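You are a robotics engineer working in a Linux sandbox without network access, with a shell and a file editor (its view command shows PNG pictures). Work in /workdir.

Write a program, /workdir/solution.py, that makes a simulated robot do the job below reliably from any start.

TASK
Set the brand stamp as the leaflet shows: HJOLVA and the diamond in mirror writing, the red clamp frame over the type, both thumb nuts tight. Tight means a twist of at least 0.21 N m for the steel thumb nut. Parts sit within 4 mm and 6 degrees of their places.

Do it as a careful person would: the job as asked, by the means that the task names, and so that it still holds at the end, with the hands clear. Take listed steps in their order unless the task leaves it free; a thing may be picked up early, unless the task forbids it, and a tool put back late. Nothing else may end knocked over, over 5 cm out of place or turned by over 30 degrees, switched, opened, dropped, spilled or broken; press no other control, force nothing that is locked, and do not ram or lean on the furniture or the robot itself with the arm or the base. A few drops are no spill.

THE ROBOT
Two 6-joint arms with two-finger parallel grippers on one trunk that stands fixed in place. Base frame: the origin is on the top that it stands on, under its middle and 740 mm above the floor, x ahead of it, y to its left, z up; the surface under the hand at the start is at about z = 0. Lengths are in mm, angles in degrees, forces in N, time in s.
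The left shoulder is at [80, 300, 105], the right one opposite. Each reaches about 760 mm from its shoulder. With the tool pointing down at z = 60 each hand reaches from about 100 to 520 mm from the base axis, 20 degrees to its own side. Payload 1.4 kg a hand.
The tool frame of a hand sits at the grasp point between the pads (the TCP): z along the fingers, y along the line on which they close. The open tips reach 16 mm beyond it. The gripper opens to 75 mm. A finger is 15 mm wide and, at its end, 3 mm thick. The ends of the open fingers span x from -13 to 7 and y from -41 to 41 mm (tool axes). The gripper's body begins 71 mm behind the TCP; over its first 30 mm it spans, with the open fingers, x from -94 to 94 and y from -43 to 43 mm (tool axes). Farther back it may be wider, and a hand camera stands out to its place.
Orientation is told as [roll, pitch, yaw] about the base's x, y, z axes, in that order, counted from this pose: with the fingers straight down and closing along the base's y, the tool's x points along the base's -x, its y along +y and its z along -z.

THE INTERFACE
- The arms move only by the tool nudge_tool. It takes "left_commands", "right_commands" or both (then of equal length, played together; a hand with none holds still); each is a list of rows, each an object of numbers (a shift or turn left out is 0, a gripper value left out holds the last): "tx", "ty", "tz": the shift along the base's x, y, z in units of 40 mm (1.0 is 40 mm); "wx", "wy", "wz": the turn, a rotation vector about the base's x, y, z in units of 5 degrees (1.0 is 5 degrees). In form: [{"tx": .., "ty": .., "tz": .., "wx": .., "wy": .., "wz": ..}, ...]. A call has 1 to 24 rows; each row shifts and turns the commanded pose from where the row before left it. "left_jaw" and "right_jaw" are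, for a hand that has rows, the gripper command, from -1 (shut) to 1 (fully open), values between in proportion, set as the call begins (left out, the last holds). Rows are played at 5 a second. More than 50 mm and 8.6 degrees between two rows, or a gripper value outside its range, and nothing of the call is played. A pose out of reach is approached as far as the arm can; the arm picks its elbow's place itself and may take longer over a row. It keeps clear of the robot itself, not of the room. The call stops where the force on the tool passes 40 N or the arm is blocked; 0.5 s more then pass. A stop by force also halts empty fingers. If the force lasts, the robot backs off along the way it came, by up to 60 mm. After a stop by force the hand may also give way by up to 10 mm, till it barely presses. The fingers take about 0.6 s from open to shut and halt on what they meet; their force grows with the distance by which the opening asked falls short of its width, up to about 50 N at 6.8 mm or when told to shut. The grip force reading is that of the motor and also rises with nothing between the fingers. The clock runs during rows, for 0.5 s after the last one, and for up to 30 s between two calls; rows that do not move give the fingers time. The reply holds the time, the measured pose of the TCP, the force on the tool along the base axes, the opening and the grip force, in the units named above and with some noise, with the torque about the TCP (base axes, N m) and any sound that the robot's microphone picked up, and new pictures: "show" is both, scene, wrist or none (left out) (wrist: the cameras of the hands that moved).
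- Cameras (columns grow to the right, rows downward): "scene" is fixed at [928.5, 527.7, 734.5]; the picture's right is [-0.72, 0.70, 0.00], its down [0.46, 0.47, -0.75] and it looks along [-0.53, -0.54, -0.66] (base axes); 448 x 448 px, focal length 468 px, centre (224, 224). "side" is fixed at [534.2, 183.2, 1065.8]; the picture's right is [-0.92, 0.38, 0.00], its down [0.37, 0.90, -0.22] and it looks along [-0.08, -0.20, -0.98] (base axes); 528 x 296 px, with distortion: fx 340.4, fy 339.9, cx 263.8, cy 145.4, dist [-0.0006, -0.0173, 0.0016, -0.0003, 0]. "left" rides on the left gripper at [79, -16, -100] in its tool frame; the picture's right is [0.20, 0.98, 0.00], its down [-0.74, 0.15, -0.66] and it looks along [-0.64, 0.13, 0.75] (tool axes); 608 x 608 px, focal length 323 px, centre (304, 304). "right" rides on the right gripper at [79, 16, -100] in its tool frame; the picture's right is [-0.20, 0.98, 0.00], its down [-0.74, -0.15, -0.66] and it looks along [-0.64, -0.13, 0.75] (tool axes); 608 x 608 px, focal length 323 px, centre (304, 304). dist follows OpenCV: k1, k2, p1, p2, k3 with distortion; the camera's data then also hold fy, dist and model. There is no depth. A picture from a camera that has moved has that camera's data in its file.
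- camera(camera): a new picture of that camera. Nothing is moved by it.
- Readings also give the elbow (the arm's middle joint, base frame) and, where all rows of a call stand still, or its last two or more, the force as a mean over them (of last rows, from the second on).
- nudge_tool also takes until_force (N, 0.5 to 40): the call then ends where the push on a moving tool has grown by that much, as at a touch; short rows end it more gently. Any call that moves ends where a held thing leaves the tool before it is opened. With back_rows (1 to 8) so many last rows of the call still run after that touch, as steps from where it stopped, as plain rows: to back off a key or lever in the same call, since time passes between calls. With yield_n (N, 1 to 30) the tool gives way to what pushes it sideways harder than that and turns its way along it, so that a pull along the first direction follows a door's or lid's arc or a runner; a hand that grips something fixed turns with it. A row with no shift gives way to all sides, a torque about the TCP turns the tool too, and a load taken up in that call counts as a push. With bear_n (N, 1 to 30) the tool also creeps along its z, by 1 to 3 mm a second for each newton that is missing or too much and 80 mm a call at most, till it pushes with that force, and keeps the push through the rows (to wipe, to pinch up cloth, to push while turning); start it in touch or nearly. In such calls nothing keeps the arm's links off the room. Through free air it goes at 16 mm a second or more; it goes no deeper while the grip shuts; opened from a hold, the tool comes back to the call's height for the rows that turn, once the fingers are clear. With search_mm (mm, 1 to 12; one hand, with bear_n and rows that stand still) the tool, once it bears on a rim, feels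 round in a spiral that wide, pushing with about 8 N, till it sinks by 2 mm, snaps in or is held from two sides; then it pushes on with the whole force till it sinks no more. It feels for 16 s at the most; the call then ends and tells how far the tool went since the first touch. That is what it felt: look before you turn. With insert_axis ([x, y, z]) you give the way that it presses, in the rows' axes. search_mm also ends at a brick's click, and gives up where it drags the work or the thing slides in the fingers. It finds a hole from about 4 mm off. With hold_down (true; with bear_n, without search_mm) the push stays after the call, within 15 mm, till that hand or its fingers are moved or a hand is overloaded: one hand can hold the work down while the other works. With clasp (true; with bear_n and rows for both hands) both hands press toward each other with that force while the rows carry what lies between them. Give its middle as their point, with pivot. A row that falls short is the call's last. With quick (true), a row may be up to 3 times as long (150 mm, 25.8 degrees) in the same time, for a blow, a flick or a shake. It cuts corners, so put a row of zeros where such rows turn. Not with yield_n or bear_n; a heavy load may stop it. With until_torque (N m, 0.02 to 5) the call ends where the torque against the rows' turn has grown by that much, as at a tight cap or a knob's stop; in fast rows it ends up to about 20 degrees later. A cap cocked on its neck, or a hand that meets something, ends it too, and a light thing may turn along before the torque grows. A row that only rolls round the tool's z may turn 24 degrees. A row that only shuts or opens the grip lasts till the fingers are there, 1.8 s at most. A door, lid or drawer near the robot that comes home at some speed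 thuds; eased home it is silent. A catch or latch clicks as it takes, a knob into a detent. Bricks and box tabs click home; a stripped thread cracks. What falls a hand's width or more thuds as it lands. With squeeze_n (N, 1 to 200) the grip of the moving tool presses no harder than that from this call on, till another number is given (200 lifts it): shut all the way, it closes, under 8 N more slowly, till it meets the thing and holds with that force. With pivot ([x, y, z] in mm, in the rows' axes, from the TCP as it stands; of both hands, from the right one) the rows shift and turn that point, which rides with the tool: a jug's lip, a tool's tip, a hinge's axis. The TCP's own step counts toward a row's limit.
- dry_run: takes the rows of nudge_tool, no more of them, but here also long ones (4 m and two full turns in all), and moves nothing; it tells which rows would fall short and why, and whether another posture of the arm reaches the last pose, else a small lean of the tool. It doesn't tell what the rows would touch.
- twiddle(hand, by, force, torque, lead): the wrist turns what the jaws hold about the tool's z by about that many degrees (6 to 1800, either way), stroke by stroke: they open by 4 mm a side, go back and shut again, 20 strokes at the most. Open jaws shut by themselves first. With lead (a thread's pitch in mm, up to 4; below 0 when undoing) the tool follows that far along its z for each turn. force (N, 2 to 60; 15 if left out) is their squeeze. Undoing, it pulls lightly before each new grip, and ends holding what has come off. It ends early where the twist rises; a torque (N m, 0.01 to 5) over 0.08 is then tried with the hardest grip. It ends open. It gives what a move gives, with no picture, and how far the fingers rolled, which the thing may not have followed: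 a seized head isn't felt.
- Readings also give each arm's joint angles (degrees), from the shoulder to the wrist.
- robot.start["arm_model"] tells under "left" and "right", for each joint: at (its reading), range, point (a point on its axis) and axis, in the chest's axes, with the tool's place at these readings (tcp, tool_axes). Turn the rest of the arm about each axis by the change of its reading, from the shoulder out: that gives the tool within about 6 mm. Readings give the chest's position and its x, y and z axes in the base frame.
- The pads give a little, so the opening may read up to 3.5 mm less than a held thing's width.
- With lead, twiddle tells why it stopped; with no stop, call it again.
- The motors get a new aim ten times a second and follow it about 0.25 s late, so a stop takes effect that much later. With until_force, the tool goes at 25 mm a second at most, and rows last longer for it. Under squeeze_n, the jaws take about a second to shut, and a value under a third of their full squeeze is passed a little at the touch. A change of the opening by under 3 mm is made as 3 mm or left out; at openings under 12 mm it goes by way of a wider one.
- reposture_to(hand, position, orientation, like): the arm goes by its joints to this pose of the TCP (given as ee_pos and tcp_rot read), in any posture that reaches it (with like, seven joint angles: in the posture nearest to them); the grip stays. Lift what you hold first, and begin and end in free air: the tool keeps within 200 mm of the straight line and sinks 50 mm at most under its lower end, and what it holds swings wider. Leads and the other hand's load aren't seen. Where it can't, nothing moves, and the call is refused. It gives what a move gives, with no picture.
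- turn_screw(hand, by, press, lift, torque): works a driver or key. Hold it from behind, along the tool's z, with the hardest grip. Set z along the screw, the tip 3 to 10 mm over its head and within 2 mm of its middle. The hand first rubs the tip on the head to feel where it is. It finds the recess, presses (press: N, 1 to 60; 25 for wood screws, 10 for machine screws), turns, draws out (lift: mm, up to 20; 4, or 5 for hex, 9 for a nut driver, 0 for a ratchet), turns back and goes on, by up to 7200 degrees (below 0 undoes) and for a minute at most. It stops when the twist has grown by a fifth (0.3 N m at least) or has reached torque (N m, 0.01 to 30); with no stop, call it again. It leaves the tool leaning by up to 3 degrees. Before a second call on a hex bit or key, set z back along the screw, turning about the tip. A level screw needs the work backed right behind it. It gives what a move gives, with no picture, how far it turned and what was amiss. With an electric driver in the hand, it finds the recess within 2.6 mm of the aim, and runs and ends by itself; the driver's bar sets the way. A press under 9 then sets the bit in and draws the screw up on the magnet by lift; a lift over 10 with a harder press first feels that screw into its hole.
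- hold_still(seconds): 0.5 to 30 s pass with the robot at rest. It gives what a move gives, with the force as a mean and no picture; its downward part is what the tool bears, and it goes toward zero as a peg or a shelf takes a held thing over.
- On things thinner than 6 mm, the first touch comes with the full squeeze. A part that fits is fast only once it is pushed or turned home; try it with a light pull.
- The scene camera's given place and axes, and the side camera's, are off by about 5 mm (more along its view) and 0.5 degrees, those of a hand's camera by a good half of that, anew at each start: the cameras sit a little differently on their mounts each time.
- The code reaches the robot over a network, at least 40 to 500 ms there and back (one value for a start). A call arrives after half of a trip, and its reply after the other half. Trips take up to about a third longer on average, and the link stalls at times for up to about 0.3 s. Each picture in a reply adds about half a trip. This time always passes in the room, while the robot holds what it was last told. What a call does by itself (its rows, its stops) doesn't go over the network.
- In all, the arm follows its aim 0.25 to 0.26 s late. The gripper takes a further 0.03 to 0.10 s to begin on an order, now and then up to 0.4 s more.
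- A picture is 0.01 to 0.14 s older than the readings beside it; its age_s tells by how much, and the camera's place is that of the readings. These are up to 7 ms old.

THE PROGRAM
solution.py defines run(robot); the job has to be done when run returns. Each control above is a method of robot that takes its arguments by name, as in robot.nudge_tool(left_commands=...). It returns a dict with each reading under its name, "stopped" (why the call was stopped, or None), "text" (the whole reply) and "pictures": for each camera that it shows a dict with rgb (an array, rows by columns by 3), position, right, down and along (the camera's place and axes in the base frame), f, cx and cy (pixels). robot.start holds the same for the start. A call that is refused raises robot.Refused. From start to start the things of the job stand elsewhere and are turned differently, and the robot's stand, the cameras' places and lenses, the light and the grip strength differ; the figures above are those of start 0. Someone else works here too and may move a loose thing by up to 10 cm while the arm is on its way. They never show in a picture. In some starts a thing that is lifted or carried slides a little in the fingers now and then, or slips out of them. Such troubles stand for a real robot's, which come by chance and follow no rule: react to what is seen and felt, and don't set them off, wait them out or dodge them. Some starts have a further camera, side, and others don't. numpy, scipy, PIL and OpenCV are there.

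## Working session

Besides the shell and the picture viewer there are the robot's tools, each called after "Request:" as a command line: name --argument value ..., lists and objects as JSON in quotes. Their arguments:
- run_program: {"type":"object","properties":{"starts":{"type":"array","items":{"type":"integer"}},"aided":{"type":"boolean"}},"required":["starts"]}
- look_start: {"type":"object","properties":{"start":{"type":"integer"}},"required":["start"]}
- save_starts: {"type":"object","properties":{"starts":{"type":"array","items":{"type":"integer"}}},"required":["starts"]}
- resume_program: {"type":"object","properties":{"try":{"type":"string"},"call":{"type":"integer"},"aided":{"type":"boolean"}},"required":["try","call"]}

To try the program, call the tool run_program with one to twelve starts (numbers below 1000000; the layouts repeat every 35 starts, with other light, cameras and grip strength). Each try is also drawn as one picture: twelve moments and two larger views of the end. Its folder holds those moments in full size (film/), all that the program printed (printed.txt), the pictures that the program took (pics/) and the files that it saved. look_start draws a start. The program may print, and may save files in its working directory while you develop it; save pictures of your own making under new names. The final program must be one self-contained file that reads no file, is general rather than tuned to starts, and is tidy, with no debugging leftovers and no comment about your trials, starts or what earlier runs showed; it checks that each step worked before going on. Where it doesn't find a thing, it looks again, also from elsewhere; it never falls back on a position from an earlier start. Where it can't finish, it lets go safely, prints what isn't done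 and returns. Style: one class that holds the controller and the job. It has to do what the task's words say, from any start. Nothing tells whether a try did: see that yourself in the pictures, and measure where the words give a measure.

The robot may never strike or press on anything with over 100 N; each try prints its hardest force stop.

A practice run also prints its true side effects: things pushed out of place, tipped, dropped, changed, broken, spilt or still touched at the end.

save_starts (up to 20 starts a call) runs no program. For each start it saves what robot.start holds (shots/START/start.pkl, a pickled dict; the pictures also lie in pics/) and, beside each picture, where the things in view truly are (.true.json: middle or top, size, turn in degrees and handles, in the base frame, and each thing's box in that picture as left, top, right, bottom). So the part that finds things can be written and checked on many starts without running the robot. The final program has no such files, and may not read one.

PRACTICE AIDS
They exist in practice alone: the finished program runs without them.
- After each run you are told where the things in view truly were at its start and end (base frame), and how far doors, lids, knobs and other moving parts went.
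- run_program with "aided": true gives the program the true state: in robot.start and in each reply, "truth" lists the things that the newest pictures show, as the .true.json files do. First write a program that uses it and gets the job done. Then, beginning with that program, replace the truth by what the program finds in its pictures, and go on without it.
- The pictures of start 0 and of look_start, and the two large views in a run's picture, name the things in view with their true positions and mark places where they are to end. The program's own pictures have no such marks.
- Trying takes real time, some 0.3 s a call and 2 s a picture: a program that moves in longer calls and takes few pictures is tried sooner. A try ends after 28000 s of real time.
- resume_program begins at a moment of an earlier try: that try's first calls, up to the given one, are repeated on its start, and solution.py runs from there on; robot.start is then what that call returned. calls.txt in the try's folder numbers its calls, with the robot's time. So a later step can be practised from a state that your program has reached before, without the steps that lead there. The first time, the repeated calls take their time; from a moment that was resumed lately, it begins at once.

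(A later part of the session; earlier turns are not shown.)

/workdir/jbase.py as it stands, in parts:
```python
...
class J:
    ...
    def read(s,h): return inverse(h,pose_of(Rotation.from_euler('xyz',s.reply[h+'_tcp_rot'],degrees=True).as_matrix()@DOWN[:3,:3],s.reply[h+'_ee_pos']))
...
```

Request:
run_program --starts '[222,223,224,225,226,227,228,229,230,231,232,233]' --aided false

```text
start 222: the program ran to its end; ended at 1561 s after 796 calls; force stops 0; side effects: none; picture: runs/043_start222/film.png
truly, at the start (base frame, mm): stamp chase middle [406.0, 97.0, 20.0], turned -138.0 degrees; diamond type middle [269.0, -71.0, 18.0], turned -34.0 degrees; letter a type middle [248.0, 183.0, 18.0], turned 84.0 degrees; letter v type middle [587.0, 144.0, 18.0], turned -123.0 degrees; letter l type middle [500.0, 57.0, 18.0], turned -156.0 degrees; letter o type middle [452.0, 355.0, 18.0], turned 117.0 degrees; letter j type middle [184.0, 246.0, 18.0], turned 55.0 degrees; letter h type middle [605.0, 234.0, 18.0], turned -83.0 degrees; clamp frame middle [320.0, 147.0, 5.0], turned -137.0 degrees; steel thumb nut middle [450.0, 272.0, 6.0], turned 88.0 degrees; steel thumb nut middle [162.0, -63.0, 6.0], turned -169.0 degrees; trial roll middle [276.0, -488.0, 49.0], turned -175.0 degrees; leaflet middle [579.0, -83.0, 133.0], turned -137.0 degrees
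truly, at the end (base frame, mm): stamp chase middle [406.0, 97.0, 20.0], turned -138.0 degrees; diamond type middle [463.0, 148.0, 28.0], turned 42.0 degrees; letter a type middle [446.0, 133.0, 28.0], turned -138.0 degrees; letter v type middle [425.0, 114.0, 28.0], turned -138.0 degrees; letter l type middle [407.0, 98.0, 28.0], turned -138.0 degrees; letter o type middle [388.0, 82.0, 28.0], turned -138.0 degrees; letter j type middle [371.0, 66.0, 28.0], turned -138.0 degrees; letter h type middle [353.0, 50.0, 28.0], turned -139.0 degrees; clamp frame middle [405.0, 97.0, 23.0], turned -138.0 degrees; steel thumb nut middle [496.0, 177.0, 33.0], turned 72.0 degrees; steel thumb nut middle [317.0, 18.0, 33.0], turned -151.0 degrees; trial roll middle [276.0, -488.0, 49.0], turned -175.0 degrees; leaflet middle [579.0, -83.0, 133.0], turned -137.0 degrees
Trying again: the right arm was stopped: stopped in row 4 (right hand): the held thing left the tool; the commanded pose is now the measured one.
The stamp is set.

start 223: the program ran to its end; ended at 1356 s after 687 calls; force stops 0; side effects: none; picture: runs/043_start223/film.png
truly, at the start (base frame, mm): stamp chase middle [366.0, 59.0, 20.0], turned -97.0 degrees; diamond type middle [313.0, -233.0, 18.0], turned -176.0 degrees; letter a type middle [448.0, -149.0, 18.0], turned -150.0 degrees; letter v type middle [181.0, 286.0, 18.0], turned 50.0 degrees; letter l type middle [173.0, -8.0, 18.0], turned 124.0 degrees; letter o type middle [423.0, 265.0, 18.0], turned -25.0 degrees; letter j type middle [364.0, -136.0, 18.0], turned -10.0 degrees; letter h type middle [370.0, 352.0, 18.0], turned -95.0 degrees; clamp frame middle [246.0, 47.0, 5.0], turned -89.0 degrees; steel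 thumb nut middle [321.0, 269.0, 6.0], turned -19.0 degrees; steel thumb nut middle [106.0, -82.0, 6.0], turned 164.0 degrees; leaflet middle [629.0, 107.0, 133.0], turned -98.0 degrees
truly, at the end (base frame, mm): stamp chase middle [366.0, 59.0, 20.0], turned -97.0 degrees; diamond type middle [375.0, 134.0, 28.0], turned -97.0 degrees; letter a type middle [372.0, 111.0, 28.0], turned -97.0 degrees; letter v type middle [369.0, 84.0, 28.0], turned -97.0 degrees; letter l type middle [366.0, 60.0, 28.0], turned -97.0 degrees; letter o type middle [363.0, 35.0, 28.0], turned -97.0 degrees; letter j type middle [360.0, 11.0, 28.0], turned -97.0 degrees; letter h type middle [358.0, -11.0, 28.0], turned 83.0 degrees; clamp frame middle [366.0, 60.0, 23.0], turned -97.0 degrees; steel thumb nut middle [380.0, 178.0, 33.0], turned -39.0 degrees; steel thumb nut middle [352.0, -60.0, 33.0], turned -158.0 degrees; leaflet middle [629.0, 107.0, 133.0], turned -98.0 degrees
The stamp is set.

start 224: the program ran to its end; ended at 1414 s after 740 calls; force stops 0; side effects: none; picture: runs/043_start224/film.png
truly, at the start (base frame, mm): stamp chase middle [462.0, 139.0, 20.0], turned -141.0 degrees; diamond type middle [245.0, 262.0, 18.0], turned -119.0 degrees; letter a type middle [252.0, -26.0, 18.0], turned -87.0 degrees; letter v type middle [501.0, 359.0, 18.0], turned -82.0 degrees; letter l type middle [159.0, 3.0, 18.0], turned 63.0 degrees; letter o type middle [312.0, 237.0, 18.0], turned 71.0 degrees; letter j type middle [333.0, -84.0, 18.0], turned -28.0 degrees; letter h type middle [611.0, 134.0, 18.0], turned -2.0 degrees; clamp frame middle [362.0, 188.0, 5.0], turned -133.0 degrees; steel thumb nut middle [380.0, 396.0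, 6.0], turned -130.0 degrees; steel thumb nut middle [238.0, -158.0, 6.0], turned 80.0 degrees; trial roll middle [276.0, -488.0, 49.0], turned -175.0 degrees; leaflet middle [665.0, -37.0, 133.0], turned -133.0 degrees
truly, at the end (base frame, mm): stamp chase middle [462.0, 139.0, 20.0], turned -141.0 degrees; diamond type middle [522.0, 186.0, 28.0], turned -141.0 degrees; letter a type middle [503.0, 172.0, 28.0], turned -141.0 degrees; letter v type middle [482.0, 155.0, 28.0], turned -141.0 degrees; letter l type middle [463.0, 140.0, 28.0], turned -141.0 degrees; letter o type middle [443.0, 124.0, 28.0], turned 39.0 degrees; letter j type middle [425.0, 109.0, 28.0], turned -141.0 degrees; letter h type middle [407.0, 94.0, 28.0], turned 39.0 degrees; clamp frame middle [461.0, 139.0, 23.0], turned -141.0 degrees; steel thumb nut middle [556.0, 213.0, 33.0], turned -177.0 degrees; steel thumb nut middle [369.0, 64.0, 33.0], turned 86.0 degrees; trial roll middle [276.0, -488.0, 49.0], turned -175.0 degrees
Trying again: the left arm was stopped: stopped in row 10 (left hand): the held thing left the tool; the commanded pose is now the measured one.
The stamp is set.

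start 225: the program ran to its end; ended at 1298 s after 651 calls; force stops 0; side effects: none; picture: runs/043_start225/film.png
truly, at the start (base frame, mm): stamp chase middle [402.0, 132.0, 20.0], turned -139.0 degrees; diamond type middle [393.0, -150.0, 18.0], turned 107.0 degrees; letter a type middle [185.0, 207.0, 18.0], turned 53.0 degrees; letter v type middle [518.0, 394.0, 18.0], turned -41.0 degrees; letter l type middle [194.0, 76.0, 18.0], turned -125.0 degrees; letter o type middle [288.0, 205.0, 18.0], turned -74.0 degrees; letter j type middle [244.0, 19.0, 18.0], turned -49.0 degrees; letter h type middle [666.0, 320.0, 18.0], turned 54.0 degrees; clamp frame middle [423.0, 464.0, 5.0], turned -112.0 degrees; steel thumb nut middle [571.0, 156.0, 6.0], turned -14.0 degrees; steel thumb nut middle [295.0, -17.0, 6.0], turned 125.0 degrees; trial roll middle [276.0, -488.0, 49.0], turned -175.0 degrees; leaflet middle [634.0, -16.0, 133.0], turned -128.0 degrees
truly, at the end (base frame, mm): stamp chase middle [402.0, 132.0, 20.0], turned -139.0 degrees; diamond type middle [459.0, 182.0, 28.0], turned -139.0 degrees; letter a type middle [442.0, 167.0, 28.0], turned -139.0 degrees; letter v type middle [421.0, 148.0, 28.0], turned -139.0 degrees; letter l type middle [403.0, 133.0, 28.0], turned -139.0 degrees; letter o type middle [384.0, 116.0, 28.0], turned -139.0 degrees; letter j type middle [366.0, 100.0, 28.0], turned -139.0 degrees; letter h type middle [348.0, 84.0, 28.0], turned 41.0 degrees; clamp frame middle [401.0, 132.0, 23.0], turned -139.0 degrees; steel thumb nut middle [493.0, 211.0, 33.0], turned 1.0 degrees; steel thumb nut middle [312.0, 53.0, 33.0], turned 165.0 degrees; trial roll middle [276.0, -488.0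, 49.0], turned -175.0 degrees
The stamp is set.

start 226: the program ran to its end; ended at 1383 s after 692 calls; force stops 0; side effects: none; picture: runs/043_start226/film.png
truly, at the start (base frame, mm): stamp chase middle [370.0, 32.0, 20.0], turned 94.0 degrees; diamond type middle [476.0, -67.0, 18.0], turned 41.0 degrees; letter a type middle [471.0, 7.0, 18.0], turned 28.0 degrees; letter v type middle [332.0, 288.0, 18.0], turned -40.0 degrees; letter l type middle [489.0, 107.0, 18.0], turned -52.0 degrees; letter o type middle [127.0, 239.0, 18.0], turned -13.0 degrees; letter j type middle [340.0, -212.0, 18.0], turned 41.0 degrees; letter h type middle [422.0, 315.0, 18.0], turned -128.0 degrees; clamp frame middle [251.0, 63.0, 5.0], turned -87.0 degrees; steel thumb nut middle [161.0, 341.0, 6.0], turned -25.0 degrees; steel thumb nut middle [182.0, -78.0, 6.0], turned -22.0 degrees; leaflet middle [643.0, 61.0, 133.0], turned -92.0 degrees
truly, at the end (base frame, mm): stamp chase middle [370.0, 32.0, 20.0], turned 94.0 degrees; diamond type middle [376.0, -44.0, 28.0], turned 94.0 degrees; letter a type middle [374.0, -20.0, 28.0], turned 94.0 degrees; letter v type middle [372.0, 7.0, 28.0], turned 94.0 degrees; letter l type middle [370.0, 31.0, 28.0], turned 94.0 degrees; letter o type middle [368.0, 56.0, 28.0], turned 94.0 degrees; letter j type middle [367.0, 80.0, 28.0], turned 94.0 degrees; letter h type middle [365.0, 102.0, 28.0], turned 94.0 degrees; clamp frame middle [370.0, 32.0, 23.0], turned -86.0 degrees; steel thumb nut middle [362.0, 152.0, 33.0], turned -19.0 degrees; steel thumb nut middle [379.0, -88.0, 33.0], turned -111.0 degrees
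The stamp is set.

start 227: the program ran to its end; ended at 1219 s after 651 calls; force stops 0; side effects: none; picture: runs/043_start227/film.png
truly, at the start (base frame, mm): stamp chase middle [391.0, 23.0, 20.0], turned -86.0 degrees; diamond type middle [113.0, 0.0, 18.0], turned -107.0 degrees; letter a type middle [297.0, -324.0, 18.0], turned 159.0 degrees; letter v type middle [411.0, 305.0, 18.0], turned -108.0 degrees; letter l type middle [144.0, -244.0, 18.0], turned -93.0 degrees; letter o type middle [209.0, 193.0, 18.0], turned -109.0 degrees; letter j type middle [374.0, -295.0, 18.0], turned -141.0 degrees; letter h type middle [206.0, -7.0, 18.0], turned 158.0 degrees; clamp frame middle [279.0, 102.0, 5.0], turned -93.0 degrees; steel thumb nut middle [504.0, 207.0, 6.0], turned 77.0 degrees; steel thumb nut middle [490.0, 52.0, 6.0], turned 62.0 degrees; leaflet middle [649.0, -24.0, 133.0], turned -91.0 degrees; trial roll middle [690.0, -500.0, 49.0], turned -130.0 degrees
truly, at the end (base frame, mm): stamp chase middle [391.0, 23.0, 20.0], turned -86.0 degrees; diamond type middle [386.0, 99.0, 28.0], turned -86.0 degrees; letter a type middle [387.0, 76.0, 28.0], turned -86.0 degrees; letter v type middle [389.0, 48.0, 28.0], turned -86.0 degrees; letter l type middle [391.0, 24.0, 28.0], turned -86.0 degrees; letter o type middle [393.0, 0.0, 28.0], turned -86.0 degrees; letter j type middle [394.0, -24.0, 28.0], turned -86.0 degrees; letter h type middle [396.0, -47.0, 28.0], turned -86.0 degrees; clamp frame middle [391.0, 23.0, 23.0], turned -86.0 degrees; steel thumb nut middle [383.0, 143.0, 33.0], turned 45.0 degrees; steel thumb nut middle [399.0, -96.0, 33.0], turned 12.0 degrees
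The stamp is set.

start 228: the program ran to its end; ended at 1874 s after 870 calls; force stops 0; side effects: none; picture: runs/043_start228/film.png
truly, at the start (base frame, mm): stamp chase middle [400.0, -69.0, 20.0], turned -177.0 degrees; diamond type middle [197.0, -14.0, 18.0], turned -97.0 degrees; letter a type middle [449.0, -167.0, 18.0], turned 19.0 degrees; letter v type middle [641.0, 20.0, 18.0], turned 111.0 degrees; letter l type middle [156.0, -72.0, 18.0], turned 61.0 degrees; letter o type middle [627.0, -172.0, 18.0], turned 38.0 degrees; letter j type middle [396.0, -224.0, 18.0], turned 73.0 degrees; letter h type middle [689.0, -93.0, 18.0], turned -18.0 degrees; clamp frame middle [348.0, 164.0, 5.0], turned -150.0 degrees; steel thumb nut middle [573.0, 103.0, 6.0], turned 3.0 degrees; steel thumb nut middle [350.0, -162.0, 6.0], turned 154.0 degrees; leaflet middle [396.0, -359.0, 133.0], turned 180.0 degrees
truly, at the end (base frame, mm): stamp chase middle [400.0, -69.0, 20.0], turned -177.0 degrees; diamond type middle [476.0, -66.0, 28.0], turned -177.0 degrees; letter a type middle [453.0, -66.0, 28.0], turned -177.0 degrees; letter v type middle [425.0, -68.0, 28.0], turned -177.0 degrees; letter l type middle [401.0, -69.0, 28.0], turned -177.0 degrees; letter o type middle [376.0, -70.0, 28.0], turned 3.0 degrees; letter j type middle [352.0, -71.0, 28.0], turned -178.0 degrees; letter h type middle [330.0, -72.0, 28.0], turned 3.0 degrees; clamp frame middle [400.0, -69.0, 23.0], turned 2.0 degrees; steel thumb nut middle [520.0, -63.0, 33.0], turned -18.0 degrees; steel thumb nut middle [280.0, -75.0, 33.0], turned 174.0 degrees; leaflet middle [396.0, -359.0, 133.0], turned 180.0 degrees; trial roll middle [-100.0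, -390.0, 49.0], turned 140.0 degrees
Trying again: the A does not sit in the fingers as it should.
Trying again: the L does not sit in the fingers as it should.
Trying again: the frame was not seen under the hand.
Trying again: the frame was not seen under the hand.
Trying again: the left arm was stopped: stopped in row 7 (left hand): the held thing left the tool; the commanded pose is now the measured one.
The stamp is set.

start 229: the program ran to its end; ended at 1352 s after 694 calls; force stops 0; side effects: none; picture: runs/043_start229/film.png
truly, at the start (base frame, mm): stamp chase middle [371.0, 111.0, 20.0], turned -100.0 degrees; diamond type middle [472.0, -65.0, 18.0], turned 154.0 degrees; letter a type middle [542.0, -155.0, 18.0], turned -75.0 degrees; letter v type middle [169.0, 265.0, 18.0], turned -69.0 degrees; letter l type middle [403.0, -145.0, 18.0], turned 94.0 degrees; letter o type middle [273.0, 273.0, 18.0], turned 170.0 degrees; letter j type middle [305.0, -179.0, 18.0], turned 112.0 degrees; letter h type middle [476.0, 158.0, 18.0], turned 178.0 degrees; clamp frame middle [205.0, 73.0, 5.0], turned -73.0 degrees; steel thumb nut middle [325.0, 450.0, 6.0], turned -112.0 degrees; steel thumb nut middle [107.0, -88.0, 6.0], turned 19.0 degrees; leaflet middle [618.0, 127.0, 133.0], turned -90.0 degrees; trial roll middle [690.0, -450.0, 49.0], turned -130.0 degrees
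truly, at the end (base frame, mm): stamp chase middle [371.0, 111.0, 20.0], turned -100.0 degrees; diamond type middle [383.0, 186.0, 28.0], turned -100.0 degrees; letter a type middle [379.0, 163.0, 28.0], turned -100.0 degrees; letter v type middle [375.0, 136.0, 28.0], turned -100.0 degrees; letter l type middle [371.0, 112.0, 28.0], turned -100.0 degrees; letter o type middle [367.0, 87.0, 28.0], turned 80.0 degrees; letter j type middle [363.0, 64.0, 28.0], turned -100.0 degrees; letter h type middle [359.0, 41.0, 28.0], turned 80.0 degrees; clamp frame middle [371.0, 111.0, 23.0], turned -100.0 degrees; steel thumb nut middle [391.0, 229.0, 33.0], turned -143.0 degrees; steel thumb nut middle [351.0, -8.0, 33.0], turned 30.0 degrees; leaflet middle [618.0, 127.0, 133.0], turned -90.0 degrees
The stamp is set.

start 230: the program ran to its end; ended at 1630 s after 875 calls; force stops 0; side effects: none; picture: runs/043_start230/film.png
truly, at the start (base frame, mm): stamp chase middle [390.0, 14.0, 20.0], turned -86.0 degrees; diamond type middle [478.0, 16.0, 18.0], turned 37.0 degrees; letter a type middle [313.0, -232.0, 18.0], turned 53.0 degrees; letter v type middle [399.0, 394.0, 18.0], turned -70.0 degrees; letter l type middle [195.0, -160.0, 18.0], turned -29.0 degrees; letter o type middle [341.0, 333.0, 18.0], turned 31.0 degrees; letter j type middle [305.0, -150.0, 18.0], turned 158.0 degrees; letter h type middle [431.0, 214.0, 18.0], turned 131.0 degrees; clamp frame middle [247.0, 226.0, 5.0], turned -175.0 degrees; steel thumb nut middle [471.0, 102.0, 6.0], turned -83.0 degrees; steel thumb nut middle [390.0, -238.0, 6.0], turned -25.0 degrees; leaflet middle [638.0, 41.0, 133.0], turned -85.0 degrees; trial roll middle [690.0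, -500.0, 49.0], turned -130.0 degrees
truly, at the end (base frame, mm): stamp chase middle [389.0, 14.0, 20.0], turned -86.0 degrees; diamond type middle [384.0, 90.0, 28.0], turned 94.0 degrees; letter a type middle [386.0, 66.0, 28.0], turned -86.0 degrees; letter v type middle [388.0, 39.0, 28.0], turned -86.0 degrees; letter l type middle [389.0, 15.0, 28.0], turned -86.0 degrees; letter o type middle [391.0, -10.0, 28.0], turned -86.0 degrees; letter j type middle [392.0, -34.0, 28.0], turned -86.0 degrees; letter h type middle [394.0, -57.0, 28.0], turned -86.0 degrees; clamp frame middle [388.0, 14.0, 23.0], turned -86.0 degrees; steel thumb nut middle [382.0, 133.0, 33.0], turned -96.0 degrees; steel thumb nut middle [397.0, -106.0, 33.0], turned 8.0 degrees
Trying again: the left arm was stopped: stopped in row 5 (left hand): the held thing left the tool; the commanded pose is now the measured one.
Trying again: the left arm was stopped: stopped in row 8 (left hand): the held thing left the tool; the commanded pose is now the measured one.
Trying again: the right arm was stopped: stopped in row 9 (right hand): the held thing left the tool; the commanded pose is now the measured one.
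The stamp is set.

start 231: the program ran to its end; ended at 1272 s after 639 calls; force stops 0; side effects: none; picture: runs/043_start231/film.png
truly, at the start (base frame, mm): stamp chase middle [386.0, 114.0, 20.0], turned 89.0 degrees; diamond type middle [482.0, -33.0, 18.0], turned -142.0 degrees; letter a type middle [407.0, -101.0, 18.0], turned -54.0 degrees; letter v type middle [251.0, 335.0, 18.0], turned -22.0 degrees; letter l type middle [380.0, -160.0, 18.0], turned -52.0 degrees; letter o type middle [436.0, 434.0, 18.0], turned 148.0 degrees; letter j type middle [227.0, -189.0, 18.0], turned -8.0 degrees; letter h type middle [328.0, 425.0, 18.0], turned -133.0 degrees; clamp frame middle [181.0, 92.0, 5.0], turned -107.0 degrees; steel thumb nut middle [456.0, 367.0, 6.0], turned -156.0 degrees; steel thumb nut middle [297.0, 99.0, 6.0], turned -140.0 degrees; leaflet middle [636.0, 115.0, 133.0], turned -88.0 degrees; trial roll middle [690.0, -450.0, 49.0], turned -130.0 degrees
truly, at the end (base frame, mm): stamp chase middle [386.0, 114.0, 20.0], turned 89.0 degrees; diamond type middle [384.0, 38.0, 28.0], turned -91.0 degrees; letter a type middle [384.0, 61.0, 28.0], turned 89.0 degrees; letter v type middle [385.0, 89.0, 28.0], turned 89.0 degrees; letter l type middle [385.0, 113.0, 28.0], turned 89.0 degrees; letter o type middle [386.0, 138.0, 28.0], turned 89.0 degrees; letter j type middle [387.0, 162.0, 28.0], turned 88.0 degrees; letter h type middle [387.0, 185.0, 28.0], turned 88.0 degrees; clamp frame middle [386.0, 114.0, 23.0], turned -92.0 degrees; steel thumb nut middle [389.0, 234.0, 33.0], turned 174.0 degrees; steel thumb nut middle [383.0, -6.0, 33.0], turned -159.0 degrees; leaflet middle [636.0,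 115.0, 133.0], turned -88.0 degrees
The stamp is set.

start 232: the program ran to its end; ended at 1406 s after 703 calls; force stops 0; side effects: none; picture: runs/043_start232/film.png
truly, at the start (base frame, mm): stamp chase middle [367.0, 104.0, 20.0], turned 90.0 degrees; diamond type middle [593.0, -95.0, 18.0], turned -28.0 degrees; letter a type middle [268.0, -54.0, 18.0], turned 131.0 degrees; letter v type middle [196.0, 169.0, 18.0], turned -4.0 degrees; letter l type middle [297.0, -137.0, 18.0], turned 35.0 degrees; letter o type middle [213.0, 356.0, 18.0], turned -95.0 degrees; letter j type middle [460.0, 131.0, 18.0], turned -19.0 degrees; letter h type middle [159.0, 263.0, 18.0], turned -53.0 degrees; clamp frame middle [277.0, 156.0, 5.0], turned -90.0 degrees; steel thumb nut middle [364.0, 307.0, 6.0], turned -50.0 degrees; steel thumb nut middle [185.0, 25.0, 6.0], turned 117.0 degrees; leaflet middle [652.0, 178.0, 133.0], turned -88.0 degrees; trial roll middle [690.0, -400.0, 49.0], turned -130.0 degrees
truly, at the end (base frame, mm): stamp chase middle [366.0, 104.0, 20.0], turned 90.0 degrees; diamond type middle [367.0, 28.0, 28.0], turned -90.0 degrees; letter a type middle [367.0, 51.0, 28.0], turned 90.0 degrees; letter v type middle [366.0, 79.0, 28.0], turned 90.0 degrees; letter l type middle [367.0, 103.0, 28.0], turned 90.0 degrees; letter o type middle [366.0, 128.0, 28.0], turned 90.0 degrees; letter j type middle [366.0, 152.0, 28.0], turned 90.0 degrees; letter h type middle [366.0, 174.0, 28.0], turned -90.0 degrees; clamp frame middle [366.0, 104.0, 23.0], turned -90.0 degrees; steel thumb nut middle [366.0, 224.0, 33.0], turned -71.0 degrees; steel thumb nut middle [367.0, -16.0, 33.0], turned 134.0 degrees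; leaflet middle [652.0, 178.0, 133.0], turned -88.0 degrees
Trying again: the left arm was stopped: stopped in row 12 (left hand): the held thing left the tool; the commanded pose is now the measured one.
The stamp is set.

start 233: the program ran to its end; ended at 1752 s after 875 calls; force stops 0; side effects: none; picture: runs/043_start233/film.png
truly, at the start (base frame, mm): stamp chase middle [470.0, -158.0, 20.0], turned -167.0 degrees; diamond type middle [337.0, -55.0, 18.0], turned 22.0 degrees; letter a type middle [525.0, 104.0, 18.0], turned -49.0 degrees; letter v type middle [711.0, 42.0, 18.0], turned 129.0 degrees; letter l type middle [203.0, -61.0, 18.0], turned 75.0 degrees; letter o type middle [489.0, -44.0, 18.0], turned 166.0 degrees; letter j type middle [208.0, 64.0, 18.0], turned -48.0 degrees; letter h type middle [377.0, 122.0, 18.0], turned 38.0 degrees; clamp frame middle [447.0, 25.0, 5.0], turned -180.0 degrees; steel thumb nut middle [701.0, -141.0, 6.0], turned -57.0 degrees; steel thumb nut middle [244.0, -149.0, 6.0], turned 168.0 degrees; leaflet middle [454.0, -353.0, 133.0], turned -177.0 degrees
truly, at the end (base frame, mm): stamp chase middle [470.0, -158.0, 20.0], turned -167.0 degrees; diamond type middle [544.0, -141.0, 28.0], turned 13.0 degrees; letter a type middle [521.0, -146.0, 28.0], turned -167.0 degrees; letter v type middle [494.0, -152.0, 28.0], turned -167.0 degrees; letter l type middle [471.0, -157.0, 28.0], turned -167.0 degrees; letter o type middle [447.0, -163.0, 28.0], turned -167.0 degrees; letter j type middle [423.0, -169.0, 28.0], turned -167.0 degrees; letter h type middle [401.0, -174.0, 28.0], turned 13.0 degrees; clamp frame middle [470.0, -158.0, 23.0], turned -167.0 degrees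; steel thumb nut middle [587.0, -131.0, 33.0], turned -64.0 degrees; steel thumb nut middle [353.0, -185.0, 33.0], turned 143.0 degrees; leaflet middle [454.0, -353.0, 133.0], turned -177.0 degrees; trial roll middle [-100.0, -390.0, 49.0], turned 140.0 degrees
Trying again: the L was not seen under the hand.
The stamp is set.
```

```bash
cd /workdir && cat > tw.py <<'EOF'
import glob,sys,re
for d in sorted(glob.glob('runs/%s_*'%sys.argv[1])):
    L=open(d+'/log.txt').read().splitlines();out=[];cur=[]
    for l in L:
        if ' twist ' in l: cur.append(l.split()[2:4])
        elif cur: out.append('%s deg %s'%(cur[-1][0],' '.join(c[1] for c in cur[-3:])));cur=[]
    print(d[5:],' | '.join(out),'borne',[re.findall(r'-?[\d.]+',l)[3] for l in L if 'borne' in l],[l.split('SOUND')[1][:60] for l in L if 'SOUND' in l][:3])
EOF
python3 tw.py 043; grep -n "TROUBLE" runs/043_start228/log.txt runs/043_start233/log.txt | cut -c1-150
```

```text
043_start222 25.5 deg 0.42 0.41 0.44 | 26.2 deg 0.41 0.42 0.45 borne ['34.3', '34.2'] []
043_start223 20.2 deg 0.38 0.38 0.44 | 23.0 deg 0.37 0.39 0.45 borne ['33.4', '34.'] []
043_start224 18.5 deg 0.40 0.42 0.46 | 15.6 deg 0.38 0.42 0.47 borne ['33.6', '34.2'] []
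043_start225 17.7 deg 0.41 0.37 0.46 | 18.3 deg 0.40 0.40 0.45 borne ['34.4', '34.2'] []
043_start226 15.8 deg 0.38 0.43 0.46 | 25.0 deg 0.39 0.39 0.44 borne ['33.9', '33.9'] []
043_start227 19.1 deg 0.40 0.42 0.43 | 14.3 deg 0.39 0.40 0.45 borne ['33.6', '34.'] []
043_start228 24.9 deg 0.41 0.41 0.43 | 21.8 deg 0.35 0.37 0.45 borne ['34.2', '32.2'] []
043_start229 16.0 deg 0.41 0.40 0.46 | 15.7 deg 0.42 0.42 0.43 borne ['34.', '33.8'] []
043_start230 20.7 deg 0.34 0.42 0.44 | 23.2 deg 0.43 0.41 0.44 borne ['34.1', '34.3'] []
043_start231 19.3 deg 0.36 0.42 0.46 | 21.7 deg 0.38 0.40 0.45 borne ['33.9', '34.'] []
043_start232 17.1 deg 0.39 0.40 0.45 | 24.7 deg 0.40 0.43 0.44 borne ['34.1', '34.'] []
043_start233 18.3 deg 0.36 0.35 0.43 | 36.9 deg 0.42 0.41 0.44 borne ['34.1', '33.3'] []
runs/043_start228/log.txt:143: 227 TROUBLE the A does not sit in the fingers as it should
runs/043_start228/log.txt:235: 476 TROUBLE the L does not sit in the fingers as it should
runs/043_start228/log.txt:350: 736 TROUBLE the frame was not seen under the hand
runs/043_start228/log.txt:373: 800 TROUBLE the frame was not seen under the hand
runs/043_start228/log.txt:390: 860 TROUBLE the left arm was stopped: stopped in row 7 (left hand): the held thing left the tool; the commanded pose is
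runs/043_start233/log.txt:234: 458 TROUBLE the L was not seen under the hand
```

```bash
cd /workdir && sed -n '130,146p;228,237p;330,392p' runs/043_start228/log.txt | cut -c1-150; sed -n '222,238p' runs/043_start233/log.txt | cut -c1-150
```

```text
 209   saw chase q 1.00 n 46 s 6 
 209   saw nut 1 q 0.98 n 52 s 1 
 213 look right
 213   saw A q 1.00 n 114 s 3 
 213   saw chase q 1.00 n 41 s 4 
 213   saw nut 1 q 0.98 n 52 s 1 
 216   pre [ 1.3 -0.3  0.2 -0.   0.   0. ]
 218   shut 25.8
 221 FIT A
 227 look right
 227   saw chase q 0.99 n 129 s 17 
 227   saw nut 2 q 1.00 n 53 s 2 
 227   chase [-0.9  0.   1.8] -0.06 128
 227 TROUBLE the A does not sit in the fingers as it should
 227 CHECKPOINT 105 A
 230 RELAY A [370.  30.   0.   0.   0. 180.] 20
 235 look right
 463   pre [-2.3  1.1 -1.  -0.3 -0.1  0.2]
 465   shut 25.5
 469 FIT L
 476 look left
 476   no L q 0.76 n 62 [0.8 0.9]
 476   saw chase q 0.99 n 123 s 16 
 476   chase [-0.   0.2  1.3] 0.15 131
 476 TROUBLE the L does not sit in the fingers as it should
 476 CHECKPOINT 239 L
 480 RELAY L [370.  30.   0.   0.   0. 180.] 30
 686   saw chase q 0.94 n 173 s 14 
 686   saw nut 1 q 0.94 n 53 s 1 
 686   chase [-1.2  0.   1.5] -0.02 172
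 692   hover [52.9 -4.  26.6 -6.1 -0.   0.3] x 52.9
 697   wall [55.8  0.2 12.3 -6.  -0.6  0.3]
 701   down [56.   0.1  8.4  0.1 -0.6 -0.3]
 704   packed [44.4  0.4 11.1  0.1  0.5 -0.2] x 47.7
 711 look right
 711   saw chase q 0.91 n 185 s 15 
 711   saw nut 1 q 0.98 n 53 s 1 
 711   chase [-0.4 -0.2  1.3] -0.09 189
 711   seat J [-1.   0.5 -1.6 -0.1  0.9  0.3] ray 1.9
 711 CHECKPOINT 362 H
 711 PLAN frame 30.7 left [-115.8    0.    17.8    0.   -45.     0. ] 0.0 75.0 True
 726 look left
 736 look left
 736   saw chase q 1.00 n 99 s 1 
 736   saw frame q 0.99 n 178 s 2 
 736   no nut 1 q 0.79 n 52 [1. 1.]
 736   saw nut 2 q 1.00 n 52 s 0 
 736 TROUBLE the frame was not seen under the hand
 736 CHECKPOINT 372 H
 739 PLAN frame 33.0 left [-0.   0.  17.5  0.  -0.   0. ] 0.0 75.0 False
 750 look left
 750   saw frame q 1.00 n 186 s 5 
 754 look left
 754   saw frame q 1.00 n 186 s 4 
 756   pre [ 0.8  0.7 -0.4  0.2  0.2 -0.3]
 759   shut 53.6
 762 RELAY frame [370.  60.   0.   0.   0.   0.] 0
 770 look left
 770   in hand [ 0.2 -0.3  0.2  1.9 -0.7 -0.4] q 0.99 n 93 ray 0.0
 770   saw chase q 0.98 n 65 s 8 
 782 CHECKPOINT 392 H
 782 PLAN frame 29.1 left [-115.8    0.    17.8    0.   -45.     0. ] 0.0 75.0 True
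 791 look left
 791   no frame q 0.63 n 209 [1.  0.8]
 791   saw chase q 0.99 n 136 s 8 
 791   no frame q 0.63 n 209 [1.  0.8]
 800 look left
 800   no chase q 1.00 n 38 [0.1 0.9]
 800   saw frame q 1.00 n 182 s 2 
 800   saw nut 2 q 1.00 n 52 s 2 
 800 TROUBLE the frame was not seen under the hand
 800 CHECKPOINT 400 H
 803 PLAN frame 34.0 left [-115.8    0.    17.8    0.   -45.     0. ] 0.0 75.0 True
 813 look left
 813   no frame q 0.63 n 209 [1.  0.8]
 813   saw chase q 0.98 n 133 s 4 
 813   no frame q 0.63 n 209 [1.  0.8]
 818 look left
 818   saw chase q 0.99 n 101 s 3 
 821   pre [ 0.1  0.1 -0.2 -0.4 -0.   0.2]
 823   shut 53.6
 828 RAKE H left [655.   16.3  23.6   5.1  12.3 -44.8] [577.2 -61.5] 32
 836 look left
 836   saw chase q 1.00 n 92 s 3 
 836   saw nut 2 q 1.00 n 52 s 1 
 844   rake [747.3 -75.   -2.6   5.1  12.3 -44.7]
 850   rake [ 685.1 -139.9   -8.8    6.3   11.9  -42.3]
 860 TROUBLE the left arm was stopped: stopped in row 7 (left hand): the held thing left the tool; the commanded pose is now the measured one
 860 CHECKPOINT 422 H
 868 look left
 445   seat V [-0.6 -0.1 -1.4 -0.9  0.5  0.7] ray 1.5
 445 CHECKPOINT 226 L
 445 PLAN L 8.9 right [ -1.9   0.   32.    0.  -10.    0. ] 0.0 50.0 False
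 452 look right
 452   saw frame q 0.99 n 119 s 2 
 452   saw nut 1 q 0.96 n 56 s 24 
 458 look right
 458   saw L q 0.96 n 57 s 17054 [154.1  21.8  -1.7   0.4  -0.8  69. ]
 458   saw J q 1.00 n 44 s 4 
 458   saw chase q 0.99 n 225 s 6 
 458   saw frame q 0.98 n 91 s 1 
 458   saw nut 1 q 0.96 n 52 s 6 
 458 TROUBLE the L was not seen under the hand
 458 CHECKPOINT 234 L
 461 PLAN L 8.9 right [ -1.9   0.   32.    0.  -10.    0. ] 0.0 50.0 False
 466 look right
 466   saw L q 0.99 n 68 s 6 
```

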